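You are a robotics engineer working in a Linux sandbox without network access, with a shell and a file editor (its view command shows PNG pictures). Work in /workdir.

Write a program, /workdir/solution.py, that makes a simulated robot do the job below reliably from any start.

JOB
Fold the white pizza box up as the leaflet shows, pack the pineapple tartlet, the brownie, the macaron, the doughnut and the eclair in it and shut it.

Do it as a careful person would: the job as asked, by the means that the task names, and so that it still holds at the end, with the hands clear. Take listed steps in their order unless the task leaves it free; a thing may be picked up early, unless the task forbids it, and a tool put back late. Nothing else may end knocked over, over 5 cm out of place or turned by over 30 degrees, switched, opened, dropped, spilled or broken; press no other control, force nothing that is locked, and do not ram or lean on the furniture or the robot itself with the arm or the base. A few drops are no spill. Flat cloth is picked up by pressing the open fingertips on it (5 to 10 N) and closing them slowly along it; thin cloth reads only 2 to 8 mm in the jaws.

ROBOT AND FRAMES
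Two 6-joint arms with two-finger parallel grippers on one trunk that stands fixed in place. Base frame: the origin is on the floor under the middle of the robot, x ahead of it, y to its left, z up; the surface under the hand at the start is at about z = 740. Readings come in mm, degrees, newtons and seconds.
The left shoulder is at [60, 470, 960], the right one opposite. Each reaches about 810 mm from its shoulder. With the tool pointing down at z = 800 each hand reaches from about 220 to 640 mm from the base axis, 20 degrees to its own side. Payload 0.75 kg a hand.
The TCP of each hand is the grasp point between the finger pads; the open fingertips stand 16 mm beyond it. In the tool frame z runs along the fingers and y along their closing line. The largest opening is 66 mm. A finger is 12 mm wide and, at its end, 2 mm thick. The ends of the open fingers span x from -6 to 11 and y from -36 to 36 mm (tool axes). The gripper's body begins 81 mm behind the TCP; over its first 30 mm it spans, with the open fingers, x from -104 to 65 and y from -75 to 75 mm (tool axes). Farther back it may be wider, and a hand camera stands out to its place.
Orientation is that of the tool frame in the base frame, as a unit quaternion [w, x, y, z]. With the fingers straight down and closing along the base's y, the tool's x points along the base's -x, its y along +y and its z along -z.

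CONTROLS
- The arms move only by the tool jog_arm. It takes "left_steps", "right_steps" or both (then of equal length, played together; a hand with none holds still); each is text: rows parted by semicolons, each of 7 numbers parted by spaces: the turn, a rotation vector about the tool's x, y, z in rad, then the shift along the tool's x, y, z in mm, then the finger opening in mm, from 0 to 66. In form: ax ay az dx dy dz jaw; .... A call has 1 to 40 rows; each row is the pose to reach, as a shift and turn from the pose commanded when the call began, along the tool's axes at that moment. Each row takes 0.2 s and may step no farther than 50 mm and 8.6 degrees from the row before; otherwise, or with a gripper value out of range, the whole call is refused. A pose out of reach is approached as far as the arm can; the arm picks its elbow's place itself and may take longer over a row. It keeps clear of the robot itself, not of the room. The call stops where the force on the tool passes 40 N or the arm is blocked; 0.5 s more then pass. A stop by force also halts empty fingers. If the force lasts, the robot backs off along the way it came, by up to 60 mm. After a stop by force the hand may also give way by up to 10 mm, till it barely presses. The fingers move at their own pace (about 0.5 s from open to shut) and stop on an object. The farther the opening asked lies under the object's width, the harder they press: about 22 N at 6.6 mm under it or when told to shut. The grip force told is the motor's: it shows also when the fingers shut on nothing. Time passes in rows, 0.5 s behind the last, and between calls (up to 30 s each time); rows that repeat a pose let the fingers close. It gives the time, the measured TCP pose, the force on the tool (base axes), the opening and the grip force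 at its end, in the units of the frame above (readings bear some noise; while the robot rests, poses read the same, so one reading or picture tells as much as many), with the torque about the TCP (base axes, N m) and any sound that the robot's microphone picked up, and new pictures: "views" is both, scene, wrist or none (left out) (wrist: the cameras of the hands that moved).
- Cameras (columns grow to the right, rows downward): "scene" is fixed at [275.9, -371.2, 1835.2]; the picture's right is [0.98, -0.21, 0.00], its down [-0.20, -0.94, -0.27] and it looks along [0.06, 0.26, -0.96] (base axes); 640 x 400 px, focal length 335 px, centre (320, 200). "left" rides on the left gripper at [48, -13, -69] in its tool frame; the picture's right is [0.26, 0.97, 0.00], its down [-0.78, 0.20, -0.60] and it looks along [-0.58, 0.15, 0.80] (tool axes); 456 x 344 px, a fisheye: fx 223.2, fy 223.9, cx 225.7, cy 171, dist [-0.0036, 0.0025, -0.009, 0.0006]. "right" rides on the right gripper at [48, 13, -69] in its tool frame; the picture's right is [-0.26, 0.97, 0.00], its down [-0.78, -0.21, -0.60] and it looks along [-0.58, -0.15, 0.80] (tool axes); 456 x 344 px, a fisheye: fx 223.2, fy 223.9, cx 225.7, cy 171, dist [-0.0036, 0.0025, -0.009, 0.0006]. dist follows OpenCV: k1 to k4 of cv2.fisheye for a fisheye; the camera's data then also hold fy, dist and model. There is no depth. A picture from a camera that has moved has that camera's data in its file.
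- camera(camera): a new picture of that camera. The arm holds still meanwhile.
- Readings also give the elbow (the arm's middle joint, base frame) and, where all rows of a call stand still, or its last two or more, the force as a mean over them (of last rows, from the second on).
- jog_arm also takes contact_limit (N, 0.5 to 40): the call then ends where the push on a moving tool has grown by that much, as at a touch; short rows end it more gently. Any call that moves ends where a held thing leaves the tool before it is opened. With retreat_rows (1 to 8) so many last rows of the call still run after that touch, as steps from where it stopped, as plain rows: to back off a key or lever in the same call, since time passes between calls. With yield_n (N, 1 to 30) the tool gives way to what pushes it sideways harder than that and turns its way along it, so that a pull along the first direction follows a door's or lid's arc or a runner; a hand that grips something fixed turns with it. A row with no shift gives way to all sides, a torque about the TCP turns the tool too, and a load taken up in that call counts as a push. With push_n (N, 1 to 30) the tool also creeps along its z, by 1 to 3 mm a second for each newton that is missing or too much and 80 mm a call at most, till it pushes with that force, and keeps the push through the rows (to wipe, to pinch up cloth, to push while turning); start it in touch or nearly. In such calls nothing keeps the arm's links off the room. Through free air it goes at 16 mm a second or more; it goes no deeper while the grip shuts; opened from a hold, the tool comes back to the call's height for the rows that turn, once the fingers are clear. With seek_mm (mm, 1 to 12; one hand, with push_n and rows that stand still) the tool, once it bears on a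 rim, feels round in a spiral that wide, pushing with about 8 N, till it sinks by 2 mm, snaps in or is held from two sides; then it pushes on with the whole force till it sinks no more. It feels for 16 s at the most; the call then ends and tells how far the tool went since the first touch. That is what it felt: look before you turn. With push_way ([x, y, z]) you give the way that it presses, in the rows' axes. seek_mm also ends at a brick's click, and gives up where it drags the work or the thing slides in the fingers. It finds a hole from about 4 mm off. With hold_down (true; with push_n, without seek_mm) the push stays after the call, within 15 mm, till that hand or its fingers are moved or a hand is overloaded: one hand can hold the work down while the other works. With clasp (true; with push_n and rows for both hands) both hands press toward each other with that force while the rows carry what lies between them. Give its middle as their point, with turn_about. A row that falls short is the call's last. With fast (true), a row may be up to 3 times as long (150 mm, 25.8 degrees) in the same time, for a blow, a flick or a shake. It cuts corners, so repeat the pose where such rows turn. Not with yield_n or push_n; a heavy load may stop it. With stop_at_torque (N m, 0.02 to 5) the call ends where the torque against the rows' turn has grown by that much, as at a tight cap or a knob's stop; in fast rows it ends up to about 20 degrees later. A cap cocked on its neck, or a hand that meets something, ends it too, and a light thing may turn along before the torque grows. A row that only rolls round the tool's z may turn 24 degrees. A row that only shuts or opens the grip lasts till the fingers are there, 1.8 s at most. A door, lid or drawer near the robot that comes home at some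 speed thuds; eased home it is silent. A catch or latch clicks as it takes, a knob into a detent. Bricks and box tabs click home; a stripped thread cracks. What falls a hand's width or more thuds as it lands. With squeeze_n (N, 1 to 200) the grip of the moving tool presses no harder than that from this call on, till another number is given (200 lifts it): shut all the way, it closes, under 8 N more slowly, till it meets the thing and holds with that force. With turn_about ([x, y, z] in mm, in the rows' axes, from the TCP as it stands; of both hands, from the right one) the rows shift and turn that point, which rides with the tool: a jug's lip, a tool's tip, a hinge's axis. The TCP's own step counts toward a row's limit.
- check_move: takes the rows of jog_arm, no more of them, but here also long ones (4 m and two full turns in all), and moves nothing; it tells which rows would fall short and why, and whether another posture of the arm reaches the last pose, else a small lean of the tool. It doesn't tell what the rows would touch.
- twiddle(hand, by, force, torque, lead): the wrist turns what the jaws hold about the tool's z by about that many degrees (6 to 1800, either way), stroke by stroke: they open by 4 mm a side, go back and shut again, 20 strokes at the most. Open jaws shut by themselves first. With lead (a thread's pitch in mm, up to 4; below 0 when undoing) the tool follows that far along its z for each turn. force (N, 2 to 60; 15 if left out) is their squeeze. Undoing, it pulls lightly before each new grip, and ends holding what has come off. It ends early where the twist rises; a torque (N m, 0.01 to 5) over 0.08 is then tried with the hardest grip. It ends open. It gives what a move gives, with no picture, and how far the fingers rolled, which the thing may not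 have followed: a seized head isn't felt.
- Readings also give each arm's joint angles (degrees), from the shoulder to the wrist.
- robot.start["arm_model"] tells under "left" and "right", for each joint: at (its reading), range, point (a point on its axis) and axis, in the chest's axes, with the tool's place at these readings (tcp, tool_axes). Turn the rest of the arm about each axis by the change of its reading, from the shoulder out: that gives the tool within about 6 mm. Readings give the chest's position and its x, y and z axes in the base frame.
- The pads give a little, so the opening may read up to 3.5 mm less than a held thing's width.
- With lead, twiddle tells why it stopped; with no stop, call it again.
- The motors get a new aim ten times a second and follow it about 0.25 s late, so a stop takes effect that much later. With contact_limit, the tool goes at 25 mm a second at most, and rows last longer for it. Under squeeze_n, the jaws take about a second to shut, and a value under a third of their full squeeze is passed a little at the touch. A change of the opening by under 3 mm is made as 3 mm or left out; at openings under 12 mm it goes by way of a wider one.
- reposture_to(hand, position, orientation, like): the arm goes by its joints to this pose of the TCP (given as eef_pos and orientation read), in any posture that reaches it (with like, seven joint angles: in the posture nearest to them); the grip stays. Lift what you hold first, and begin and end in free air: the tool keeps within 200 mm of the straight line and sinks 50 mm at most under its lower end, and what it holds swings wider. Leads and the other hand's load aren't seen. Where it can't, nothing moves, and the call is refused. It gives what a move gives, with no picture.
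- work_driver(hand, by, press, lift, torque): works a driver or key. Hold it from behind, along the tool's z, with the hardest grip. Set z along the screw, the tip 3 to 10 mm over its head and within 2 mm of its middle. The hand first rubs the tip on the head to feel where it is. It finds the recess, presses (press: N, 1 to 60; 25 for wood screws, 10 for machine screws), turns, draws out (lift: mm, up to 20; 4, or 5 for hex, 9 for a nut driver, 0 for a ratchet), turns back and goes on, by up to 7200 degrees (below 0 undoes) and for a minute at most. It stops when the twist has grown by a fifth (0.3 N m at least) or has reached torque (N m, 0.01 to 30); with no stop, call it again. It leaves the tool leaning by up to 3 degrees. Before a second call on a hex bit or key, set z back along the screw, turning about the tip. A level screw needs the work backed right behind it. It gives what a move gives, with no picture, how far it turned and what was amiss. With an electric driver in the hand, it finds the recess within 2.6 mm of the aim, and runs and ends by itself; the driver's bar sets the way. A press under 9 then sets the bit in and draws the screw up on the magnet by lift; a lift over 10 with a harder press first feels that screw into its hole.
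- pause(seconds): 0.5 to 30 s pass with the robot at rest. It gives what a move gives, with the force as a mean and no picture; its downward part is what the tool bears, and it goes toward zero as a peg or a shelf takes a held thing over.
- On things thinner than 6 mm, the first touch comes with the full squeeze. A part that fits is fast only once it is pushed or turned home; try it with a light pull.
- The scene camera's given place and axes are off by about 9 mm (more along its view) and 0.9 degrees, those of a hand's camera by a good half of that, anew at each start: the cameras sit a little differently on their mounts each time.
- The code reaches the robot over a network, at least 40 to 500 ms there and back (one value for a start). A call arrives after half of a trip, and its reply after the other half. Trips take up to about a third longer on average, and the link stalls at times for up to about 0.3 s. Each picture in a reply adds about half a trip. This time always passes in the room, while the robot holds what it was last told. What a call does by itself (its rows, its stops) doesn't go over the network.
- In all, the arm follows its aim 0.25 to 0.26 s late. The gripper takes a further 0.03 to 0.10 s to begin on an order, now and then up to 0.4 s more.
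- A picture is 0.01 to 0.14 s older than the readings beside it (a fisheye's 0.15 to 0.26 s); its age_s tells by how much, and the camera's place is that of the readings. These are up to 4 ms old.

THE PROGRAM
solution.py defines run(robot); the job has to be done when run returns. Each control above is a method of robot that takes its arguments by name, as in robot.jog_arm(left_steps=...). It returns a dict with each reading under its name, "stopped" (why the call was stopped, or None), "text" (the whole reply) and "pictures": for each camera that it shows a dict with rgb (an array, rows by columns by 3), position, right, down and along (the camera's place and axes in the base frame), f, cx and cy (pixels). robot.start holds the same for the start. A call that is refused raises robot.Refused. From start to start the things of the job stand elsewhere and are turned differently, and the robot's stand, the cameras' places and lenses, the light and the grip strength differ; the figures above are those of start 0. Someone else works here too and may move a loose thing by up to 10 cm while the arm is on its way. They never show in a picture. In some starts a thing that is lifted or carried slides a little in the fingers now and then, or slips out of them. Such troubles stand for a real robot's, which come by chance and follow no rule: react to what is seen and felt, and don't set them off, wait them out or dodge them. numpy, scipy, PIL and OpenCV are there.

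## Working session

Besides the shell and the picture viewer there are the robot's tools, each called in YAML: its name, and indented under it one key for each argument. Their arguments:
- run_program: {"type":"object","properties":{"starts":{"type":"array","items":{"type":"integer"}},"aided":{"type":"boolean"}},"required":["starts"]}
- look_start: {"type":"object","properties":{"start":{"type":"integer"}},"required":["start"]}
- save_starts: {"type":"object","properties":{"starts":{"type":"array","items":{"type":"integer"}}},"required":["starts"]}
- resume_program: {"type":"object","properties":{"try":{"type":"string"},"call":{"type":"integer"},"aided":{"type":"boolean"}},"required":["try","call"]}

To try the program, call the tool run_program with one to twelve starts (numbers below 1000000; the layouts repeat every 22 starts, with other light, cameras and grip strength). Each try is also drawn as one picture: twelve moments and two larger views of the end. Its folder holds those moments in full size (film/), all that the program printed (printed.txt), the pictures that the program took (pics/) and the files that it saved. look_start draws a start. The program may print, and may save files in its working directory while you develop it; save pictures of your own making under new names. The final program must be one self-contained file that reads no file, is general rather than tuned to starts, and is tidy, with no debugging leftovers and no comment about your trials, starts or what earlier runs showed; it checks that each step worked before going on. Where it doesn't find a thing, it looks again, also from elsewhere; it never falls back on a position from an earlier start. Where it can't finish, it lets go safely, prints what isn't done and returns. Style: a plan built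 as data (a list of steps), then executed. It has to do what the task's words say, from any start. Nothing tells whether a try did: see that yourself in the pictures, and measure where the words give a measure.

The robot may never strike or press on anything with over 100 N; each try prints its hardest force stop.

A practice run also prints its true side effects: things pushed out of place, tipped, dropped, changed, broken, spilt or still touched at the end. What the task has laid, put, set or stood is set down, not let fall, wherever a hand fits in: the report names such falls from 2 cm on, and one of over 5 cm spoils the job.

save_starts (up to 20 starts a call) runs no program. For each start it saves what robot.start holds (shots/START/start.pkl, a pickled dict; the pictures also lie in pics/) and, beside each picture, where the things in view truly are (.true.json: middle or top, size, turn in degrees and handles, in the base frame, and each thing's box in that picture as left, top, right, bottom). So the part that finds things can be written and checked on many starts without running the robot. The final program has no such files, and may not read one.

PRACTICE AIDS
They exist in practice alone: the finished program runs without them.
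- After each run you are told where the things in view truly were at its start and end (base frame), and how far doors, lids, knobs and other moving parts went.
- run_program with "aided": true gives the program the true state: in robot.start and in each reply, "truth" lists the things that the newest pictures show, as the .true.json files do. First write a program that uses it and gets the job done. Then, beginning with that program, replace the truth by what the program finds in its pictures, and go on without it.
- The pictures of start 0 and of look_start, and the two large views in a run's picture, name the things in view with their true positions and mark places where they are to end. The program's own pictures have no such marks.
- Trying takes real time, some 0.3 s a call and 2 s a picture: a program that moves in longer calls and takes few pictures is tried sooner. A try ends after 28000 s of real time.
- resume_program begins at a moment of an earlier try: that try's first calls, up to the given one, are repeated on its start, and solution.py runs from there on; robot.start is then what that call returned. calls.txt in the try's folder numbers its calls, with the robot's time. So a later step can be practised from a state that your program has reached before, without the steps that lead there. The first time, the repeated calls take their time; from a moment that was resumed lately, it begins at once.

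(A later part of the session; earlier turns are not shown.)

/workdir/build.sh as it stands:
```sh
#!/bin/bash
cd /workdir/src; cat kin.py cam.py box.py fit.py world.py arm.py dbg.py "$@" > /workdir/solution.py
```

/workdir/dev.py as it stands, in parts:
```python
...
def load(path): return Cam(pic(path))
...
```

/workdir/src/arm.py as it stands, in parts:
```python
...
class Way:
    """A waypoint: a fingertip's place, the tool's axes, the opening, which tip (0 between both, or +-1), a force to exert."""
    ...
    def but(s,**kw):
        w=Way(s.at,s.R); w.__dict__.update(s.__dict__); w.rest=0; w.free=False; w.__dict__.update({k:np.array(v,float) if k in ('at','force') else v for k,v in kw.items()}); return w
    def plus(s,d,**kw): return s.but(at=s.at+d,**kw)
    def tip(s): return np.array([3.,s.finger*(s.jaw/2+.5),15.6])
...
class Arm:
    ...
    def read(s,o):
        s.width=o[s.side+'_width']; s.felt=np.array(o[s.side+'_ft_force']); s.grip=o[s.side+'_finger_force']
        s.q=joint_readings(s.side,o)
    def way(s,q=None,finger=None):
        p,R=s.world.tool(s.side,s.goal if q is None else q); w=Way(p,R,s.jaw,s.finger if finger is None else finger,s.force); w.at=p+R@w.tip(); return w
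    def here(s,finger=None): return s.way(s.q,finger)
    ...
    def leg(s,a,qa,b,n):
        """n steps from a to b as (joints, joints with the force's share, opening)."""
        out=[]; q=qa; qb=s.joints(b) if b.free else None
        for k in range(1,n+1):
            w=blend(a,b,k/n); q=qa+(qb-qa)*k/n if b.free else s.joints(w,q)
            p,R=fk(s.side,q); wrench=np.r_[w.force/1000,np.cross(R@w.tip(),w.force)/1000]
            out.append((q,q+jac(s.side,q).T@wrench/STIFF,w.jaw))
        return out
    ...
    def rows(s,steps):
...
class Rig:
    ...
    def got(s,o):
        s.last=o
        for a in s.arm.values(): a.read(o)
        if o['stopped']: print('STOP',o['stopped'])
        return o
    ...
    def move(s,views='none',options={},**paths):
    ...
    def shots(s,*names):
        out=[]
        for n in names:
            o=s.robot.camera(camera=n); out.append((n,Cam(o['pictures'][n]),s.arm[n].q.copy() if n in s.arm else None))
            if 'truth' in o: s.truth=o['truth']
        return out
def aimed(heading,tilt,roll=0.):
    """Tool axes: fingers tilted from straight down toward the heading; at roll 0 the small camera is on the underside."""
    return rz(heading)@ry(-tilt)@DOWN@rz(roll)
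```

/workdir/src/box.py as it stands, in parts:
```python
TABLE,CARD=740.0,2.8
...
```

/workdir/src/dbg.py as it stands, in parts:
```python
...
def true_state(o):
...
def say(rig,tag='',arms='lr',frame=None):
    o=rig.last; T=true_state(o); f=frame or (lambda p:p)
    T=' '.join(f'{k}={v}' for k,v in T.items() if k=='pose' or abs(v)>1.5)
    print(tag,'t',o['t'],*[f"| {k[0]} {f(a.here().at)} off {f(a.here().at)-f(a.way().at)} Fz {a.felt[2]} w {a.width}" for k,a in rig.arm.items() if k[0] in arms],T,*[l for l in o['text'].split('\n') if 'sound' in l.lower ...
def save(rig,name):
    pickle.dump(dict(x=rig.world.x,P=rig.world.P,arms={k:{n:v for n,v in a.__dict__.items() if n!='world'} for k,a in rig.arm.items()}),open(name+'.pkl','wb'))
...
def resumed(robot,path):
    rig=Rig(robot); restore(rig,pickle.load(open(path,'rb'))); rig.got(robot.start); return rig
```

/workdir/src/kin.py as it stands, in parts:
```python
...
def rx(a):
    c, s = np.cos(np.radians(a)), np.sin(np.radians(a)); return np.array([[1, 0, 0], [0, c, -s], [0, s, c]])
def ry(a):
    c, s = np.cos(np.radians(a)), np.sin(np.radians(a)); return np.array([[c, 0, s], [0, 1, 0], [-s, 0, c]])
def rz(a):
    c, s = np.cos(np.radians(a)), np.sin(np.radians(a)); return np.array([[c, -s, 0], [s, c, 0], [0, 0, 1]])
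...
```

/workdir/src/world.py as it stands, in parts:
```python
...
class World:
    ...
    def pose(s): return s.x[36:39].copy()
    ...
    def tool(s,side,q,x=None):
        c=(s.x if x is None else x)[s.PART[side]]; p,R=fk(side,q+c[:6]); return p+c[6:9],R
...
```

resume_program:
  try: "006_start10"
  call: 5
  aided: true

```text
start 10: the program ran to its end; ended at 49 s after 17 calls; force stops 2, the hardest at 40 N; side effects: sweets box is still touched; picture: runs/010_start10/film.png
truly, at the start (base frame, mm): white pizza box middle [426.0, -47.0, 741.0], turned 176.0 degrees; pineapple tartlet middle [353.0, 271.0, 756.0], turned -76.0 degrees; white pizza box inside top [426.0, -49.0, 743.0], turned 176.0 degrees; brownie middle [329.0, 370.0, 755.0], turned -64.0 degrees; macaron middle [433.0, 284.0, 756.0], turned -76.0 degrees; doughnut middle [508.0, 310.0, 754.0], turned -76.0 degrees; eclair middle [449.0, 397.0, 755.0], turned -68.0 degrees; white pizza box right side middle [299.0, -37.0, 741.0], turned to 0.0 degrees (shut 90.0, open 0.0); white pizza box right front ear middle [310.0, 95.0, 741.0], turned to -0.0 degrees (shut 90.0, open 0.0); white pizza box front wall middle [436.0, 85.0, 741.0], turned to -0.0 degrees (shut 90.0, open 0.0); white pizza box wall top middle [439.0, 113.0, 741.0], turned to -0.0 degrees (shut 90.0, open 0.0); white pizza box right back ear middle [289.0, -169.0, 741.0], turned to 0.0 degrees (shut 90.0, open 0.0); white pizza box inner wall middle [441.0, 142.0, 741.0], turned to 0.0 degrees (shut 90.0, open 0.0); baking tray middle [417.0, 338.0, 746.0], turned -76.0 degrees; white pizza box back wall middle [416.0, -179.0, 741.0], turned to -0.0 degrees (shut 90.0, open 0.0); white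 pizza box left side middle [553.0, -57.0, 741.0], turned to 0.0 degrees (shut 90.0, open 0.0)
truly, at the end (base frame, mm): white pizza box middle [465.0, -79.0, 741.0], turned 173.0 degrees; pineapple tartlet middle [353.0, 271.0, 756.0], turned -76.0 degrees; white pizza box inside top [465.0, -81.0, 743.0], turned 173.0 degrees; brownie middle [329.0, 370.0, 755.0], turned -64.0 degrees; macaron middle [433.0, 284.0, 756.0], turned -76.0 degrees; doughnut middle [508.0, 310.0, 754.0], turned -76.0 degrees; eclair middle [449.0, 397.0, 755.0], turned -68.0 degrees; white pizza box front wall middle [482.0, 52.0, 742.0], turned to 0.0 degrees (shut 90.0, open 0.0); white pizza box right side middle [339.0, -63.0, 742.0], turned to 0.1 degrees (shut 90.0, open 0.0); white pizza box left side middle [591.0, -96.0, 742.0], turned to 0.1 degrees (shut 90.0, open 0.0); white pizza box wall top middle [486.0, 80.0, 742.0], turned to -0.0 degrees (shut 90.0, open 0.0); white pizza box back wall middle [448.0, -211.0, 741.0], turned to 0.0 degrees (shut 90.0, open 0.0); white pizza box right front ear middle [356.0, 68.0, 742.0], turned to 0.0 degrees (shut 90.0, open 0.0); white pizza box inner wall middle [489.0, 109.0, 742.0], turned to -0.0 degrees (shut 90.0, open 0.0); white pizza box left front ear middle [608.0, 36.0, 742.0], turned to 0.1 degrees (shut 90.0, open 0.0); white pizza box lid middle [432.0, -337.0, 741.0], turned to -0.0 degrees (shut 90.0, open 0.0)
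truly, parts that move: white pizza box right side turns from 90 (shut) to 0 (open) degrees: 0 at the start, 0 to 0.1 on the way, 0.1 at the end; white pizza box right front ear turns from 90 (shut) to 0 (open) degrees: -0 at the start, -0 to -0 on the way, 0 at the end; white pizza box front wall turns from 90 (shut) to 0 (open) degrees: -0 at the start, -0 to -0 on the way, 0 at the end; white pizza box wall top turns from 90 (shut) to 0 (open) degrees: -0 at the start, -0 to -0 on the way, -0 at the end; white pizza box right back ear turns from 90 (shut) to 0 (open) degrees: 0 at the start, 0 to 0 on the way, 0 at the end; white pizza box inner wall turns from 90 (shut) to 0 (open) degrees: 0 at the start, 0 to 0 on the way, -0 at the end; white pizza box back wall turns from 90 (shut) to 0 (open) degrees: -0 at the start, -0 to -0 on the way, 0 at the end; white pizza box left side turns from 90 (shut) to 0 (open) degrees: 0 at the start, 0 to 0.1 on the way, 0.1 at the end
hold t 22.3 | l [-162.8   19.4   13.9] off [-2.8 -0.6 -1.1] Fz 2.3 w 65.1 | r [20.5 14.3  6.1] off [ 0.5 -5.7  3.1] Fz 22.1 w 66.1 pose=[426.0, -47.0, 741.0, -4.0, 0]
down t 24.3 | l [-161.2   15.5   11.1] off [-3.2 -4.5 11.1] Fz 19.0 w 63.7 pose=[426.0, -48.0, 741.0, -4.0, 0]
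STOP stopped in row 3 (left hand): the force on the tool passed its limit at 40 N (the readings are from after the stop) (hand on the other arm); the commanded pose is now the measured one
push 3 t 25.4 | l [-158.5   15.9    9.6] off [-5.5 -4.1  9.6] Fz 1.4 w 64.8 | r [23.  12.2  6.1] off [ 3.  -7.8  3.1] Fz 2.3 w 66.1 pose=[428.0, -50.0, 741.0, -4.0, 0]
push 6 t 26.8 | l [-151.1   19.8   10.9] off [ 1.9 -0.2 10.9] Fz -9.8 w 63.7 | r [26.4 10.2  6.8] off [ 6.4 -9.8  3.8] Fz 1.4 w 66.1 pose=[430.0, -50.0, 741.0, -4.0, 0]
5 t 28.0 | l [-149.5   23.8   15.5] off [ 2.9  3.8 11.1] Fz -10.9 w 63.7 pose=[430.0, -50.0, 741.0, -4.0, 0]
10 t 29.0 | l [-148.7   25.4   18.4] off [3.2 5.4 9.5] Fz -12.4 w 63.7 pose=[430.0, -50.0, 741.0, -4.0, 0]
15 t 30.0 | l [-148.1   26.8   20.6] off [2.7 6.8 7.4] Fz -12.9 w 63.7 pose=[430.0, -50.0, 741.0, -4.0, 0]
20 t 31.0 | l [-146.7   27.4   23.8] off [2.8 7.4 6.4] Fz -12.9 w 63.7 pose=[430.0, -50.0, 741.0, -4.0, 0]
30 t 32.2 | l [-149.4   21.1   39.2] off [-3.6  1.1 13.7] Fz -6.9 w 64.8 pose=[430.0, -50.0, 741.0, -4.0, 0]
45 t 33.7 | l [-152.8   11.4   57.6] off [-15.2  -8.6  21.6] Fz -7.3 w 64.8 pose=[430.0, -50.0, 741.0, -4.0, 0]
-120 t 35.3 | l [-155.5    1.3   54.9] off [-35.5 -18.7  24.9] Fz 7.3 w 64.4 pose=[430.0, -50.0, 741.0, -4.0, 0]
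-103 t 37.2 | l [-148.5   -3.5   55.8] off [-45.5 -23.5  25.8] Fz 10.3 w 64.0 pose=[436.0, -56.0, 741.0, -5.0, 0]
-135 t 39.2 | l [-163.6    1.3   52.7] off [-28.6 -18.7  22.7] Fz -2.4 w 65.8 pose=[433.0, -52.0, 741.0, -5.0, 0]
-90 t 41.6 | l [-145.    -9.    55.9] off [-55.  -29.   25.9] Fz 8.7 w 63.3 pose=[448.0, -64.0, 741.0, -6.0, 0]
-135 t 44.0 | l [-164.3    2.4   52.8] off [-29.3 -17.6  22.8] Fz -3.0 w 66.1 pose=[448.0, -64.0, 741.0, -6.0, 0]
STOP stopped in row 11 (left hand): the force on the tool passed its limit at 40 N (the readings are from after the stop) (hand on the other arm); the commanded pose is now the measured one
-80 t 46.6 | l [-144.9   -8.7   52.9] off [-64.9 -28.7  22.9] Fz -0.1 w 65.8 pose=[465.0, -80.0, 741.0, -7.0, 0]
-135 t 49.4 | l [-196.5   -9.3   67.4] off [-61.5 -29.3  37.4] Fz -3.4 w 65.8 pose=[465.0, -79.0, 741.0, -7.0, 0]
```

```bash
cd /workdir && cat > src/e6.py <<'EOF'
def run(robot):
    rig=resumed(robot,'/workdir/runs/006_start10/s1.pkl'); W=rig.world; L,R=rig.arm['left'],rig.arm['right']
    B=lambda u,v,z:np.r_[W.pose[:2],TABLE]+rz(W.pose[2])@[u,v,z]
    inv=lambda p:rz(-W.pose[2])@(p-np.r_[W.pose[:2],TABLE])
    yaw=W.pose[2]; Rb=rz(yaw)
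    Rw=lambda a:aimed(yaw,3.-a,-90); f=np.sign(aimed(yaw,10,-90)[2,1])
    w=Way(B(-89,20,2.8),Rw(0),66,f)
    rig.move(right=Way([330,-330,880],aimed(30,20,0),66,free=True),left=[w.plus([0,0,60],free=True),w.plus([0,0,15],rest=2)]); say(rig,'above','l',inv)
    w=w.but(force=(0,0,-12))
    rig.move(left=[w.but(force=(0,0,0),speed=30),w.but(rest=2)],views='wrist'); say(rig,'down','l',inv); print(inv(L.here(-f).at))
    def shut(way,**kw):
        steps=L.leg(L.way(),L.goal,way,3); steps=[(a,b,0.) for a,b,c in steps+steps[-1:]]
        rig.got(robot.jog_arm(left_steps=L.rows(steps),**kw)); L.jaw=way.jaw
    w=w.but(jaw=62)
    shut(w,squeeze_n=6,views='wrist'); say(rig,'shut','l',inv); print(inv(L.here(-f).at))
    for a in (5,10,18,28,38,48):
        w=w.but(R=Rw(a),jaw=L.width)
        shut(w,views='wrist' if a in (18,48) else 'none'); say(rig,a,'l',inv); print(inv(L.here(-f).at),L.grip)
    rig.move(left=w.but(jaw=66,force=(0,0,-2),rest=2)); say(rig,'open','l',inv)
    rig.move(left=w.plus([30,0,40],jaw=66,force=(0,0,0),rest=2),views='wrist'); say(rig,'away','l',inv)
    rig.got(robot.pause(seconds=10)); rig.shots('left'); print(true_state({'truth':rig.truth}))
    save(rig,'s2')
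EOF
./build.sh e6.py
```

```text
(no output)
```

resume_program:
  try: "006_start10"
  call: 5
  aided: true

```text
start 10: the program crashed; ended at 30 s after 6 calls; force stops 0; side effects: sweets box is still touched; picture: runs/011_start10/film.png
truly, at the start (base frame, mm): white pizza box middle [426.0, -47.0, 741.0], turned 176.0 degrees; pineapple tartlet middle [353.0, 271.0, 756.0], turned -76.0 degrees; white pizza box inside top [426.0, -49.0, 743.0], turned 176.0 degrees; brownie middle [329.0, 370.0, 755.0], turned -64.0 degrees; macaron middle [433.0, 284.0, 756.0], turned -76.0 degrees; doughnut middle [508.0, 310.0, 754.0], turned -76.0 degrees; eclair middle [449.0, 397.0, 755.0], turned -68.0 degrees; white pizza box right side middle [299.0, -37.0, 741.0], turned to 0.0 degrees (shut 90.0, open 0.0); white pizza box right front ear middle [310.0, 95.0, 741.0], turned to -0.0 degrees (shut 90.0, open 0.0); white pizza box front wall middle [436.0, 85.0, 741.0], turned to -0.0 degrees (shut 90.0, open 0.0); white pizza box wall top middle [439.0, 113.0, 741.0], turned to -0.0 degrees (shut 90.0, open 0.0); white pizza box right back ear middle [289.0, -169.0, 741.0], turned to 0.0 degrees (shut 90.0, open 0.0); white pizza box inner wall middle [441.0, 142.0, 741.0], turned to 0.0 degrees (shut 90.0, open 0.0); baking tray middle [417.0, 338.0, 746.0], turned -76.0 degrees; white pizza box back wall middle [416.0, -179.0, 741.0], turned to -0.0 degrees (shut 90.0, open 0.0); white pizza box left side middle [553.0, -57.0, 741.0], turned to 0.0 degrees (shut 90.0, open 0.0)
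truly, at the end (base frame, mm): white pizza box middle [418.0, -45.0, 741.0], turned 176.0 degrees; pineapple tartlet middle [353.0, 271.0, 756.0], turned -76.0 degrees; white pizza box inside top [418.0, -46.0, 743.0], turned 176.0 degrees; brownie middle [329.0, 370.0, 755.0], turned -64.0 degrees; macaron middle [433.0, 284.0, 756.0], turned -76.0 degrees; doughnut middle [508.0, 310.0, 754.0], turned -76.0 degrees; eclair middle [449.0, 397.0, 755.0], turned -68.0 degrees; white pizza box right side middle [291.0, -37.0, 742.0], turned to 0.1 degrees (shut 90.0, open 0.0); white pizza box right front ear middle [299.0, 95.0, 742.0], turned to 0.0 degrees (shut 90.0, open 0.0); white pizza box front wall middle [426.0, 87.0, 742.0], turned to 0.0 degrees (shut 90.0, open 0.0); white pizza box right back ear middle [283.0, -168.0, 742.0], turned to 0.2 degrees (shut 90.0, open 0.0); white pizza box right lid wing middle [284.0, -300.0, 742.0], turned to 0.1 degrees (shut 90.0, open 0.0); white pizza box wall top middle [428.0, 116.0, 742.0], turned to -0.0 degrees (shut 90.0, open 0.0); white pizza box lid middle [402.0, -303.0, 742.0], turned to -0.0 degrees (shut 90.0, open 0.0); white pizza box back wall middle [410.0, -177.0, 742.0], turned to 0.0 degrees (shut 90.0, open 0.0); white pizza box inner wall middle [430.0, 144.0, 742.0], turned to -0.0 degrees (shut 90.0, open 0.0)
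truly, parts that move: white pizza box right side turns from 90 (shut) to 0 (open) degrees: 0 at the start, 0 to 5.5 on the way, 0.1 at the end; white pizza box right front ear turns from 90 (shut) to 0 (open) degrees: -0 at the start, -0 to -0 on the way, 0 at the end; white pizza box front wall turns from 90 (shut) to 0 (open) degrees: -0 at the start, -0 to -0 on the way, 0 at the end; white pizza box wall top turns from 90 (shut) to 0 (open) degrees: -0 at the start, -0 to -0 on the way, -0 at the end; white pizza box right back ear turns from 90 (shut) to 0 (open) degrees: 0 at the start, 0 to 0.2 on the way, 0.2 at the end; white pizza box inner wall turns from 90 (shut) to 0 (open) degrees: 0 at the start, 0 to 0 on the way, -0 at the end; white pizza box back wall turns from 90 (shut) to 0 (open) degrees: -0 at the start, -0 to -0 on the way, 0 at the end; white pizza box left side turns from 90 (shut) to 0 (open) degrees: 0 at the start, 0 to 0 on the way, 0 at the end
above t 20.1 | l [-89.7  21.1  18.1] off [-0.7  1.1  0.3] Fz 3.3 w 65.1 pose=[426.0, -47.0, 741.0, -4.0, 0]
down t 23.1 | l [-91.4  22.4   1.7] off [-2.4  2.4 -1.1] Fz 16.6 w 65.8 pose=[426.0, -47.0, 741.0, -4.0, 0]
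[-158.4   21.1    0.1]
shut t 25.0 | l [-92.1  22.4   2. ] off [-3.1  2.4 -0.8] Fz 15.6 w 60.5 pose=[425.0, -47.0, 741.0, -4.0, 0]
[-155.1   21.2    0.5]
5 t 26.5 | l [-92.8  22.3   2. ] off [-3.8  2.3 -0.8] Fz 16.5 w 60.5 pose=[425.0, -47.0, 741.0, -4.0, 0] sideN=5.5
[-154.2   21.1    5.3] 6.3
10 t 28.4 | l [-87.7  22.1   1.1] off [ 1.3  2.1 -1.7] Fz 12.7 w 45.5 pose=[423.0, -47.0, 741.0, -4.0, 0]
[-148.7   21.8    8.9] 0.1
18 t 29.8 | l [-88.   22.6  -0.9] off [ 1.   2.6 -3.7] Fz 13.3 w 21.3 pose=[419.0, -45.0, 741.0, -4.0, 0]
[-133.1   23.    10.4] 0.0
Traceback (most recent call last):
  File "solution.py", line 428, in run
    shut(w,views='wrist' if a in (18,48) else 'none'); say(rig,a,'l',inv); print(inv(L.here(-f).at),L.grip)
    ~~~~^^^^^^^^^^^^^^^^^^^^^^^^^^^^^^^^^^^^^^^^^^^^^
  File "solution.py", line 422, in shut
    steps=L.leg(L.way(),L.goal,way,3); steps=[(a,b,0.) for a,b,c in steps+steps[-1:]]
  File "solution.py", line 333, in leg
    w=blend(a,b,k/n); q=qa+(qb-qa)*k/n if b.free else s.joints(w,q)
                                                      ~~~~~~~~^^^^^
  File "solution.py", line 327, in joints
    if q is None or q[2]<27 or np.any(q<LIM[:,0]+2) or np.any(q>LIM[:,1]-2): raise Trouble(f'{s.side} hand cannot reach {np.round(w.at)} {q}')
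                                                                             ^^^^^^^^^^^^^^^^^^^^^^^^^^^^^^^^^^^^^^^^^^^^^^^^^^^^^^^^^^^^^^^^^
<run_path>.Trouble: left hand cannot reach [344. -23. 743.] [ 55.9  68.9  32.4  14.   92.2 140. ]
```

```bash
cd /workdir && python - <<'EOF'
s=open('src/dbg.py').read()
i=s.index('def save(rig')
s=s[:i]+'''import glob
class Counted:
    def __init__(s,robot,n=0): s.robot=robot; s.n=n
    def __getattr__(s,k):
        v=getattr(s.robot,k)
        if k in ('start','Refused'): return v
        def call(**kw):
            o=v(**kw); s.n+=1; return o
        return call
def save(rig,tag=''):
    d={k:v for k,v in rig.__dict__.items() if k not in ('robot','last','truth')}
    pickle.dump(dict(x=rig.world.x,P=rig.world.P,arms={k:{n:v for n,v in a.__dict__.items() if n!='world'} for k,a in rig.arm.items()},notes=getattr(rig,'notes',{})),open(f'st{rig.robot.n}.pkl','wb'))
    print('saved',rig.robot.n,tag)
def restore(rig,d):
    rig.world.x,rig.world.P=d['x'],d['P']; rig.notes=d.get('notes',{})
    for k,v in d['arms'].items(): rig.arm[k].__dict__.update(v)
def resumed(robot,run,call):
    path=glob.glob(f'/workdir/runs/{run:03d}_*')[0]+f'/st{call}.pkl'
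    rig=Rig(Counted(robot,call)); restore(rig,pickle.load(open(path,'rb'))); rig.got(robot.start); return rig
'''
open('src/dbg.py','w').write(s)
EOF
cp runs/006_start10/s1.pkl runs/006_start10/st5.pkl
cat > src/e6.py <<'EOF'
def run(robot):
    rig=resumed(robot,6,5); robot=rig.robot; W=rig.world; L,R=rig.arm['left'],rig.arm['right']
    B=lambda u,v,z:np.r_[W.pose[:2],TABLE]+rz(W.pose[2])@[u,v,z]
    inv=lambda p:rz(-W.pose[2])@(p-np.r_[W.pose[:2],TABLE])
    yaw=W.pose[2]; Rb=rz(yaw)
    Rw=lambda a:aimed(yaw,3.-a,-90); f=np.sign(aimed(yaw,10,-90)[2,1])
    w=Way(B(-87,70,2.8),Rw(0),66,f)
    rig.move(right=Way([330,-330,880],aimed(30,20,0),66,free=True),left=[w.plus([0,0,60],free=True),w.plus([0,0,15],rest=2)]); say(rig,'above','l',inv)
    w=w.but(force=(0,0,-18))
    rig.move(left=[w.but(force=(0,0,0),speed=30),w.but(rest=2)],views='wrist'); say(rig,'down','l',inv); print(inv(L.here(-f).at)); save(rig)
    def shut(way,n=2,**kw):
        steps=L.leg(L.way(),L.goal,way,n); steps=[(a,b,0.) for a,b,c in steps]
        rig.got(robot.jog_arm(left_steps=L.rows(steps),**kw)); L.jaw=way.jaw
    w=w.but(jaw=61)
    shut(w,4,squeeze_n=11,views='wrist'); say(rig,'shut','l',inv); print(inv(L.here(-f).at))
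    for a in (3,5,7,9,11,14,17,21,25,30,35):
        shut(w.but(R=Rw(a)),views='wrist' if a in (7,14,35) else 'none'); say(rig,a,'l',inv); print(inv(L.here(-f).at),L.grip)
        if L.width<50: return
    w=w.but(R=Rw(a))
    rig.move(left=w.but(jaw=66,force=(0,0,-2),rest=2)); say(rig,'open','l',inv)
    rig.move(left=w.plus([30,0,40],jaw=66,force=(0,0,0),rest=2),views='wrist'); say(rig,'away','l',inv)
    rig.got(robot.pause(seconds=10)); rig.shots('left'); print(true_state({'truth':rig.truth}))
    save(rig)
EOF
./build.sh e6.py
```

```text
(no output)
```

resume_program:
  try: "006_start10"
  call: 5
  aided: true

```text
start 10: the program ran to its end; ended at 29 s after 6 calls; force stops 0; side effects: sweets box is still touched; picture: runs/012_start10/film.png
truly, at the start (base frame, mm): white pizza box middle [426.0, -47.0, 741.0], turned 176.0 degrees; pineapple tartlet middle [353.0, 271.0, 756.0], turned -76.0 degrees; white pizza box inside top [426.0, -49.0, 743.0], turned 176.0 degrees; brownie middle [329.0, 370.0, 755.0], turned -64.0 degrees; macaron middle [433.0, 284.0, 756.0], turned -76.0 degrees; doughnut middle [508.0, 310.0, 754.0], turned -76.0 degrees; eclair middle [449.0, 397.0, 755.0], turned -68.0 degrees; white pizza box right side middle [299.0, -37.0, 741.0], turned to 0.0 degrees (shut 90.0, open 0.0); white pizza box right front ear middle [310.0, 95.0, 741.0], turned to -0.0 degrees (shut 90.0, open 0.0); white pizza box front wall middle [436.0, 85.0, 741.0], turned to -0.0 degrees (shut 90.0, open 0.0); white pizza box wall top middle [439.0, 113.0, 741.0], turned to -0.0 degrees (shut 90.0, open 0.0); white pizza box right back ear middle [289.0, -169.0, 741.0], turned to 0.0 degrees (shut 90.0, open 0.0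); white pizza box inner wall middle [441.0, 142.0, 741.0], turned to 0.0 degrees (shut 90.0, open 0.0); baking tray middle [417.0, 338.0, 746.0], turned -76.0 degrees; white pizza box back wall middle [416.0, -179.0, 741.0], turned to -0.0 degrees (shut 90.0, open 0.0); white pizza box left side middle [553.0, -57.0, 741.0], turned to 0.0 degrees (shut 90.0, open 0.0)
truly, at the end (base frame, mm): white pizza box middle [424.0, -46.0, 741.0], turned 176.0 degrees; pineapple tartlet middle [353.0, 271.0, 756.0], turned -76.0 degrees; brownie middle [329.0, 370.0, 755.0], turned -64.0 degrees; macaron middle [433.0, 284.0, 756.0], turned -76.0 degrees; doughnut middle [508.0, 310.0, 754.0], turned -76.0 degrees; eclair middle [449.0, 397.0, 755.0], turned -68.0 degrees; white pizza box right front ear middle [307.0, 95.0, 742.0], turned to 0.1 degrees (shut 90.0, open 0.0); white pizza box right side middle [297.0, -37.0, 742.0], turned to 0.4 degrees (shut 90.0, open 0.0); white pizza box front wall middle [433.0, 86.0, 742.0], turned to 0.1 degrees (shut 90.0, open 0.0); white pizza box wall top middle [435.0, 114.0, 742.0], turned to -0.0 degrees (shut 90.0, open 0.0); white pizza box right lid wing middle [287.0, -300.0, 742.0], turned to 0.0 degrees (shut 90.0, open 0.0); white pizza box inner wall middle [438.0, 143.0, 742.0], turned to -0.0 degrees (shut 90.0, open 0.0); white pizza box lid middle [405.0, -305.0, 742.0], turned to -0.0 degrees (shut 90.0, open 0.0); white pizza box lid flap middle [396.0, -427.0, 742.0], turned to -0.0 degrees (shut 90.0, open 0.0); white pizza box right back ear middle [287.0, -168.0, 742.0], turned to 0.0 degrees (shut 90.0, open 0.0); white pizza box back wall middle [414.0, -178.0, 742.0], turned to 0.0 degrees (shut 90.0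, open 0.0)
truly, parts that move: white pizza box right side turns from 90 (shut) to 0 (open) degrees: 0 at the start, 0 to 6.1 on the way, 0.4 at the end; white pizza box right front ear turns from 90 (shut) to 0 (open) degrees: -0 at the start, -0 to 0.1 on the way, 0.1 at the end; white pizza box front wall turns from 90 (shut) to 0 (open) degrees: -0 at the start, -0 to 0.1 on the way, 0.1 at the end; white pizza box wall top turns from 90 (shut) to 0 (open) degrees: -0 at the start, -0 to -0 on the way, -0 at the end; white pizza box right back ear turns from 90 (shut) to 0 (open) degrees: 0 at the start, 0 to 0 on the way, 0 at the end; white pizza box inner wall turns from 90 (shut) to 0 (open) degrees: 0 at the start, 0 to 0 on the way, -0 at the end; white pizza box back wall turns from 90 (shut) to 0 (open) degrees: -0 at the start, -0 to -0 on the way, 0 at the end; white pizza box left side turns from 90 (shut) to 0 (open) degrees: 0 at the start, 0 to 0 on the way, 0 at the end
above t 20.1 | l [-88.2  71.   18.3] off [-1.2  1.   0.5] Fz 3.4 w 65.1 pose=[426.0, -47.0, 741.0, -4.0, 0]
down t 23.5 | l [-90.   72.7   1.7] off [-3.   2.7 -1.1] Fz 21.7 w 66.1 pose=[426.0, -47.0, 741.0, -4.0, 0]
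[-157.    71.1   -0. ]
saved 7 
shut t 24.9 | l [-91.5  72.4   2. ] off [-4.5  2.4 -0.8] Fz 20.7 w 61.9 pose=[425.0, -47.0, 741.0, -4.0, 0]
[-153.5   70.7    0.6]
3 t 26.5 | l [-91.4  72.3   1.8] off [-4.4  2.3 -1. ] Fz 19.6 w 61.9 pose=[425.0, -47.0, 741.0, -4.0, 0] sideN=4.0
[-153.4   70.6    3.7] 9.4
5 t 27.5 | l [-91.5  72.5   1.9] off [-4.5  2.5 -0.9] Fz 19.9 w 61.6 pose=[425.0, -47.0, 741.0, -4.0, 0] sideN=6.1
[-153.4   70.9    5.5] 9.4
7 t 29.1 | l [-86.5  73.    1.3] off [ 0.5  3.  -1.5] Fz 15.8 w 47.6 pose=[424.0, -46.0, 741.0, -4.0, 0]
[-148.3   72.3    6.7] 1.3
```

```bash
cd /workdir && cat > src/e6.py <<'EOF'
def run(robot):
    rig=resumed(robot,12,7); robot=rig.robot; W=rig.world; L,R=rig.arm['left'],rig.arm['right']
    B=lambda u,v,z:np.r_[W.pose[:2],TABLE]+rz(W.pose[2])@[u,v,z]
    inv=lambda p:rz(-W.pose[2])@(p-np.r_[W.pose[:2],TABLE])
    yaw=W.pose[2]; Rb=rz(yaw); f=np.sign(aimed(yaw,10,-90)[2,1])
    def shut(way,n=2,**kw):
        steps=L.leg(L.way(),L.goal,way,n); steps=[(a,b,0.) for a,b,c in steps]
        rig.got(robot.jog_arm(left_steps=L.rows(steps),**kw)); L.jaw=way.jaw
    def tell(tag):
        o=rig.last; p,Rt=W.tool('left',L.q); tip=lambda s:inv(p+Rt@[3,s*f*(L.width/2+.2),15.6])
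        print(tag,'in',tip(1),'out',tip(-1),'w',L.width,'grip',L.grip,'tq',np.round(Rb.T@o['left_torque']*100),true_state(o).get('sideN'))
    for k,(N,side) in enumerate(((3,0),(6,-25),(6,25),(16,0))):
        Rw=lambda a:Rb@ry(a)@rx(side)@aimed(0,3.,-90)
        w=Way(B(-87,70,2.8+abs(side)*.08),Rw(0),66,f,force=(0,0,-14 if N<10 else -22))
        if k:
            rig.move(left=[L.way().but(force=(0,0,0)),L.way().plus([0,0,20],force=(0,0,0),jaw=66),w.plus([0,0,15],force=(0,0,0)),w.but(force=(0,0,0),speed=30),w.but(rest=2)])
        tell(f'N{N} side{side}')
        w=w.but(jaw=61)
        shut(w,6,squeeze_n=N); tell('shut')
        for a in (2,4,5,6,7,8,10,13,16,20):
            shut(w.but(R=Rw(a)),1); tell(a)
            if L.width<54: break
EOF
./build.sh e6.py
```

```text
(no output)
```

resume_program:
  try: "012_start10"
  call: 7
  aided: true

```text
start 10: the program ran to its end; ended at 59 s after 17 calls; force stops 0; side effects: sweets box is still touched; picture: runs/013_start10/film.png
truly, at the start (base frame, mm): white pizza box middle [426.0, -47.0, 741.0], turned 176.0 degrees; pineapple tartlet middle [353.0, 271.0, 756.0], turned -76.0 degrees; white pizza box inside top [426.0, -49.0, 743.0], turned 176.0 degrees; brownie middle [329.0, 370.0, 755.0], turned -64.0 degrees; macaron middle [433.0, 284.0, 756.0], turned -76.0 degrees; doughnut middle [508.0, 310.0, 754.0], turned -76.0 degrees; eclair middle [449.0, 397.0, 755.0], turned -68.0 degrees; white pizza box right side middle [299.0, -37.0, 741.0], turned to 0.0 degrees (shut 90.0, open 0.0); white pizza box right front ear middle [310.0, 95.0, 741.0], turned to -0.0 degrees (shut 90.0, open 0.0); white pizza box front wall middle [436.0, 85.0, 741.0], turned to -0.0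 degrees (shut 90.0, open 0.0); white pizza box wall top middle [439.0, 113.0, 741.0], turned to -0.0 degrees (shut 90.0, open 0.0); white pizza box right back ear middle [289.0, -169.0, 741.0], turned to 0.0 degrees (shut 90.0, open 0.0); white pizza box inner wall middle [441.0, 142.0, 741.0], turned to 0.0 degrees (shut 90.0, open 0.0); baking tray middle [417.0, 338.0, 746.0], turned -76.0 degrees; white pizza box back wall middle [416.0, -179.0, 741.0], turned to -0.0 degrees (shut 90.0, open 0.0); white pizza box left side middle [553.0, -57.0, 741.0], turned to 0.0 degrees (shut 90.0, open 0.0)
truly, at the end (base frame, mm): white pizza box middle [421.0, -50.0, 741.0], turned 176.0 degrees; pineapple tartlet middle [353.0, 271.0, 756.0], turned -76.0 degrees; brownie middle [329.0, 370.0, 755.0], turned -64.0 degrees; macaron middle [433.0, 284.0, 756.0], turned -76.0 degrees; doughnut middle [508.0, 310.0, 754.0], turned -76.0 degrees; eclair middle [449.0, 397.0, 755.0], turned -68.0 degrees; white pizza box right front ear middle [302.0, 90.0, 742.0], turned to 0.1 degrees (shut 90.0, open 0.0); white pizza box right side middle [294.0, -42.0, 741.0], turned to 0.1 degrees (shut 90.0, open 0.0); white pizza box front wall middle [429.0, 82.0, 742.0], turned to 0.2 degrees (shut 90.0, open 0.0); white pizza box wall top middle [431.0, 111.0, 742.0], turned to -0.0 degrees (shut 90.0, open 0.0); white pizza box inner wall middle [433.0, 139.0, 742.0], turned to -0.0 degrees (shut 90.0, open 0.0); white pizza box right lid wing middle [288.0, -305.0, 741.0], turned to 0.1 degrees (shut 90.0, open 0.0); white pizza box lid middle [405.0, -309.0, 741.0], turned to 0.0 degrees (shut 90.0, open 0.0); white pizza box lid flap middle [398.0, -431.0, 742.0], turned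 to 0.0 degrees (shut 90.0, open 0.0); white pizza box right back ear middle [286.0, -174.0, 741.0], turned to 0.0 degrees (shut 90.0, open 0.0); white pizza box back wall middle [413.0, -182.0, 741.0], turned to 0.0 degrees (shut 90.0, open 0.0)
truly, parts that move: white pizza box right side turns from 90 (shut) to 0 (open) degrees: 0 at the start, 0 to 9.2 on the way, 0.1 at the end; white pizza box right front ear turns from 90 (shut) to 0 (open) degrees: -0 at the start, -0 to 0.1 on the way, 0.1 at the end; white pizza box front wall turns from 90 (shut) to 0 (open) degrees: -0 at the start, -0 to 0.2 on the way, 0.2 at the end; white pizza box wall top turns from 90 (shut) to 0 (open) degrees: -0 at the start, -0 to -0 on the way, -0 at the end; white pizza box right back ear turns from 90 (shut) to 0 (open) degrees: 0 at the start, 0 to 0 on the way, 0 at the end; white pizza box inner wall turns from 90 (shut) to 0 (open) degrees: 0 at the start, 0 to 0 on the way, -0 at the end; white pizza box back wall turns from 90 (shut) to 0 (open) degrees: -0 at the start, -0 to -0 on the way, 0 at the end; white pizza box left side turns from 90 (shut) to 0 (open) degrees: 0 at the start, 0 to 0 on the way, 0 at the end
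N3 side0 in [-90.1  72.5   1.8] out [-156.5   70.9    0.1] w 66.1 grip 2.7 tq [  4. -97. -24.] 0.0
shut in [-98.6  72.6   2.1] out [-151.1   71.8    1.1] w 52.1 grip 0.1 tq [-14.  -2.   0.] 0.1
2 in [-104.3   72.3    2. ] out [-138.6   71.7    2.3] w 33.9 grip 1.1 tq [-21. -47.   3.] 0.0
N6 side-25 in [-88.6  71.4   4.3] out [-154.7   69.6    1.6] w 65.8 grip 0.1 tq [-10.  -1.  -4.] 0.1
shut in [-94.4  73.    4.1] out [-146.2   72.7    2. ] w 51.4 grip 7.0 tq [-24. -65.   6.] 0.2
2 in [-94.6  72.9   4. ] out [-146.3   72.7    3.2] w 51.4 grip 7.1 tq [-19. -75.  10.] 1.8
N6 side25 in [-88.7  69.6   3.7] out [-155.2   67.9    3.4] w 66.1 grip 0.4 tq [ 47. -98.  18.] 1.3
shut in [-96.5  66.    3.7] out [-151.1   64.8    4. ] w 54.2 grip 12.6 tq [ 13. -51.  27.] 1.3
2 in [-98.3  64.8   3.8] out [-146.9   64.1    5.7] w 48.3 grip 1.9 tq [ 27. -61.  12.] 0.8
N16 side0 in [-89.4  71.2   2.1] out [-155.8   69.8    0.5] w 66.1 grip 0.5 tq [   5. -103.  -33.] 0.8
shut in [-93.4  71.5   1.9] out [-153.6   69.7    1.4] w 59.8 grip 15.1 tq [-29. -84.   2.] 1.5
2 in [-93.7  71.3   2. ] out [-153.6   69.6    3. ] w 59.5 grip 14.4 tq [-12. -96.  -3.] 3.3
4 in [-93.8  71.2   2. ] out [-153.6   69.6    4.8] w 59.5 grip 14.5 tq [-13. -93.  10.] 5.4
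5 in [-93.8  71.2   2. ] out [-153.6   69.5    5.6] w 59.5 grip 14.4 tq [-22. -98.  14.] 6.3
6 in [-93.4  71.4   1.9] out [-153.1   69.8    6.5] w 59.5 grip 14.1 tq [-15. -97.  30.] 7.3
7 in [-93.6  71.4   1.9] out [-152.9   69.8    7.2] w 59.1 grip 13.7 tq [ -14. -100.   28.] 8.1
8 in [-93.6  71.3   1.9] out [-152.8   69.8    8.1] w 59.1 grip 13.3 tq [ -18. -100.   32.] 9.2
10 in [-97.5  72.    2.2] out [-141.6   71.7    8.1] w 44.1 grip 0.1 tq [-24. -65.   9.] 0.1
```

```bash
cd /workdir && cat > src/e6.py <<'EOF'
def run(robot):
    rig=resumed(robot,12,7); robot=rig.robot; W=rig.world; L,R=rig.arm['left'],rig.arm['right']
    B=lambda u,v,z:np.r_[W.pose[:2],TABLE]+rz(W.pose[2])@[u,v,z]
    inv=lambda p:rz(-W.pose[2])@(p-np.r_[W.pose[:2],TABLE])
    yaw=W.pose[2]; Rb=rz(yaw); f=np.sign(aimed(yaw,10,-90)[2,1])
    def shut(way,n=2,jaw=0.,**kw):
        steps=L.leg(L.way(),L.goal,way,n); steps=[(a,b,jaw) for a,b,c in steps]
        rig.got(robot.jog_arm(left_steps=L.rows(steps),**kw)); L.jaw=way.jaw
    def tell(tag):
        o=rig.last; p,Rt=W.tool('left',L.q); tip=lambda s:inv(p+Rt@[3,s*f*(L.width/2+.2),15.6]); T=true_state(o)
        print(tag,'in',tip(1),'out',tip(-1),'w',L.width,'grip',L.grip,'tq',np.round(Rb.T@o['left_torque']*100),T.get('sideN'),T['pose'][:2])
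    for k,(N,top) in enumerate(((8,5),(8,10),(8,20))):
        Rw=lambda a:Rb@ry(a)@aimed(0,3.,-90)
        w=Way(B(-87,70,2.8),Rw(0),66,f,force=(0,0,-18))
        if k:
            rig.move(left=[w.but(rest=2)])
        tell(f'N{N} top{top}')
        w=w.but(jaw=61)
        shut(w,6,squeeze_n=N); tell('shut')
        for a in np.r_[top*.5,top*.75,top]:
            shut(w.but(R=Rw(a)),2); tell(a)
            if L.width<54: break
        shut(w.but(R=Rw(a)),3,66.); tell('open')
        rig.got(robot.pause(seconds=2)); tell('later')
EOF
./build.sh e6.py
```

```text
(no output)
```

resume_program:
  try: "012_start10"
  call: 7
  aided: true

```text
start 10: the program ran to its end; ended at 50 s after 17 calls; force stops 0; side effects: sweets box is still touched; picture: runs/014_start10/film.png
truly, at the start (base frame, mm): white pizza box middle [426.0, -47.0, 741.0], turned 176.0 degrees; pineapple tartlet middle [353.0, 271.0, 756.0], turned -76.0 degrees; white pizza box inside top [426.0, -49.0, 743.0], turned 176.0 degrees; brownie middle [329.0, 370.0, 755.0], turned -64.0 degrees; macaron middle [433.0, 284.0, 756.0], turned -76.0 degrees; doughnut middle [508.0, 310.0, 754.0], turned -76.0 degrees; eclair middle [449.0, 397.0, 755.0], turned -68.0 degrees; white pizza box right side middle [299.0, -37.0, 741.0], turned to 0.0 degrees (shut 90.0, open 0.0); white pizza box right front ear middle [310.0, 95.0, 741.0], turned to -0.0 degrees (shut 90.0, open 0.0); white pizza box front wall middle [436.0, 85.0, 741.0], turned to -0.0 degrees (shut 90.0, open 0.0); white pizza box wall top middle [439.0, 113.0, 741.0], turned to -0.0 degrees (shut 90.0, open 0.0); white pizza box right back ear middle [289.0, -169.0, 741.0], turned to 0.0 degrees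 (shut 90.0, open 0.0); white pizza box inner wall middle [441.0, 142.0, 741.0], turned to 0.0 degrees (shut 90.0, open 0.0); baking tray middle [417.0, 338.0, 746.0], turned -76.0 degrees; white pizza box back wall middle [416.0, -179.0, 741.0], turned to -0.0 degrees (shut 90.0, open 0.0); white pizza box left side middle [553.0, -57.0, 741.0], turned to 0.0 degrees (shut 90.0, open 0.0)
truly, at the end (base frame, mm): white pizza box middle [430.0, -49.0, 741.0], turned 176.0 degrees; pineapple tartlet middle [353.0, 271.0, 756.0], turned -76.0 degrees; brownie middle [329.0, 370.0, 755.0], turned -64.0 degrees; macaron middle [433.0, 284.0, 756.0], turned -76.0 degrees; doughnut middle [508.0, 310.0, 754.0], turned -76.0 degrees; eclair middle [449.0, 397.0, 755.0], turned -68.0 degrees; white pizza box right front ear middle [312.0, 91.0, 742.0], turned to 0.1 degrees (shut 90.0, open 0.0); white pizza box right side middle [303.0, -41.0, 742.0], turned to 0.1 degrees (shut 90.0, open 0.0); white pizza box front wall middle [438.0, 83.0, 742.0], turned to 0.2 degrees (shut 90.0, open 0.0); white pizza box wall top middle [440.0, 112.0, 742.0], turned to -0.0 degrees (shut 90.0, open 0.0); white pizza box right lid wing middle [295.0, -304.0, 742.0], turned to 0.0 degrees (shut 90.0, open 0.0); white pizza box inner wall middle [442.0, 140.0, 742.0], turned to -0.0 degrees (shut 90.0, open 0.0); white pizza box lid middle [413.0, -308.0, 742.0], turned to -0.1 degrees (shut 90.0, open 0.0); white pizza box lid flap middle [404.0, -430.0, 742.0], turned to 0.0 degrees (shut 90.0, open 0.0); white pizza box right back ear middle [294.0, -172.0, 742.0], turned to 0.1 degrees (shut 90.0, open 0.0); white pizza box back wall middle [421.0, -181.0, 742.0], turned to 0.0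 degrees (shut 90.0, open 0.0)
truly, parts that move: white pizza box right side turns from 90 (shut) to 0 (open) degrees: 0 at the start, 0 to 11.3 on the way, 0.1 at the end; white pizza box right front ear turns from 90 (shut) to 0 (open) degrees: -0 at the start, -0 to 0.1 on the way, 0.1 at the end; white pizza box front wall turns from 90 (shut) to 0 (open) degrees: -0 at the start, -0 to 0.2 on the way, 0.2 at the end; white pizza box wall top turns from 90 (shut) to 0 (open) degrees: -0 at the start, -0 to -0 on the way, -0 at the end; white pizza box right back ear turns from 90 (shut) to 0 (open) degrees: 0 at the start, 0 to 0.1 on the way, 0.1 at the end; white pizza box inner wall turns from 90 (shut) to 0 (open) degrees: 0 at the start, 0 to 0 on the way, -0 at the end; white pizza box back wall turns from 90 (shut) to 0 (open) degrees: -0 at the start, -0 to 0.1 on the way, 0 at the end; white pizza box left side turns from 90 (shut) to 0 (open) degrees: 0 at the start, 0 to 0 on the way, 0 at the end
N8 top5 in [-90.1  72.5   1.8] out [-156.5   70.9    0.1] w 66.1 grip 2.7 tq [  4. -97. -24.] 0.0 [426.0, -47.0]
shut in [-91.5  72.6   1.9] out [-153.8   70.9    0.5] w 61.9 grip 9.2 tq [-20. -88.  -2.] 0.3 [425.0, -47.0]
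2.5 in [-91.6  72.6   1.7] out [-153.9   71.     2.8] w 61.9 grip 8.3 tq [-13. -91.  13.] 3.1 [425.0, -47.0]
3.75 in [-91.7  72.6   2. ] out [-153.9   71.     4.2] w 61.9 grip 8.1 tq [-17. -94.   9.] 4.4 [425.0, -47.0]
5.0 in [-91.9  72.4   1.9] out [-153.8   70.7    5.3] w 61.6 grip 8.4 tq [-15. -92.  19.] 5.7 [425.0, -47.0]
open in [-90.8  72.1   2.1] out [-156.2   70.6    6. ] w 65.1 grip 0.1 tq [-19. -82.  11.] 0.5 [426.0, -47.0]
later in [-90.6  72.1   2.1] out [-156.    70.6    6. ] w 65.1 grip 0.0 tq [-18. -83.   9.] 0.5 [426.0, -47.0]
N8 top10 in [-92.2  72.3   1.7] out [-158.6   70.1    0.8] w 66.1 grip 0.4 tq [ 13. -17.  -2.] 0.5 [425.0, -47.0]
shut in [-93.9  72.1   1.6] out [-155.9   70.2    0.8] w 61.6 grip 9.2 tq [ -9. -62.  18.] 0.5 [424.0, -47.0]
5.0 in [-96.3  72.4   2. ] out [-144.6   71.6    4.6] w 47.9 grip 0.1 tq [ -5. -57.   4.] 1.1 [422.0, -46.0]
open in [-92.3  70.4   1.9] out [-157.6   69.3    6.1] w 65.1 grip 0.0 tq [-15. -85.   4.] 1.1 [425.0, -49.0]
later in [-92.3  70.4   1.9] out [-157.6   69.3    6.1] w 65.1 grip 0.0 tq [ -5. -72.   8.] 1.1 [426.0, -49.0]
N8 top20 in [-94.6  71.6   2. ] out [-161.1   70.     1.3] w 66.1 grip 0.2 tq [-10. -30.  -7.] 1.1 [424.0, -47.0]
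shut in [-96.4  71.8   1.7] out [-157.6   70.4    1.2] w 60.9 grip 8.9 tq [-30. -83.   8.] 1.3 [422.0, -46.0]
10.0 in [-96.3  71.8   2.2] out [-156.7   70.6   10.4] w 60.5 grip 7.0 tq [-12. -93.  34.] 11.3 [422.0, -46.0]
15.0 in [-97.8  72.4   2.2] out [-136.2   72.8   10.2] w 38.8 grip 0.0 tq [-21. -47.   2.] 0.0 [421.0, -46.0]
open in [-88.2  70.2   2.1] out [-151.2   71.2   15.3] w 64.0 grip 0.1 tq [-29. -71.  10.] 0.1 [430.0, -49.0]
later in [-88.   70.1   2. ] out [-151.4   71.1   15.4] w 64.4 grip 0.1 tq [-22. -59.   5.] 0.1 [430.0, -49.0]
```

```bash
cd /workdir && cat > src/e6.py <<'EOF'
def run(robot):
    rig=resumed(robot,12,7); robot=rig.robot; W=rig.world; L,R=rig.arm['left'],rig.arm['right']
    B=lambda u,v,z:np.r_[W.pose[:2],TABLE]+rz(W.pose[2])@[u,v,z]
    inv=lambda p:rz(-W.pose[2])@(p-np.r_[W.pose[:2],TABLE])
    f=np.sign(aimed(0,10,-90)[2,1]); off=W.pose-[426,-47,-4]
    def follow(): T=true_state(rig.last)['pose']; W.x[36:39]=off+[T[0],T[1],T[3]]
    def shut(ways,n=2,jaw=0.,**kw):
        steps=[]; a,q=L.way(),L.goal
        for way in ways: steps+=L.leg(a,q,way,n); a,q=way,steps[-1][0]
        rig.got(robot.jog_arm(left_steps=L.rows([(a,b,jaw) for a,b,c in steps]),**kw)); L.jaw=way.jaw; L.finger=way.finger; L.force=way.force
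    def tell(tag):
        o=rig.last; follow(); p,Rt=W.tool('left',L.q); tip=lambda s:inv(p+Rt@[3,s*f*(L.width/2+.2),15.6]); T=true_state(o); a=T.get('sideN',0)
        print(tag,'in',tip(1),'out',tip(-1),'w',L.width,'grip',L.grip,'tq',np.round(o['left_torque'][1]*100),a,'corner %.1f'%(51.2*np.sin(np.radians(a))),T['pose'][:2])
    for k,(N,side,lean) in enumerate(((8,0,3),(8,-25,3),(8,0,4.5),(8,-25,2))):
        Rb=rz(W.pose[2]); Rw=lambda a:Rb@ry(a)@rx(side)@aimed(0,lean,-90)
        z=abs(np.sin(np.radians(side)))*4.8
        w=Way(B(-122,70,1.4+z),Rw(0),66,0)
        rig.move(left=[L.way().but(force=(0,0,0)),L.way().plus([0,0,20],force=(0,0,0),jaw=66),w.plus([0,0,15]),w.but(speed=30),w.but(force=(0,0,-26),rest=2)])
        tell(f'N{N} side{side} lean {lean}')
        shut([L.way()],7,squeeze_n=N); tell('shut')
        L.jaw=L.width; w=L.way(finger=f).but(force=(0,0,-18))
        for a in (2,6,12,18,24,32,40)[:5 if side==0 else 9]:
            shut([w.but(R=Rw(a))],3); tell(a)
            if true_state(rig.last)['sideN']<a/2-1: break
        else:
            shut([w.but(R=Rw(a))],3,66.); tell('open')
            rig.move(left=w.plus([20,0,50],force=(0,0,0),jaw=66)); tell('away'); save(rig); return
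EOF
./build.sh e6.py
```

```text
(no output)
```

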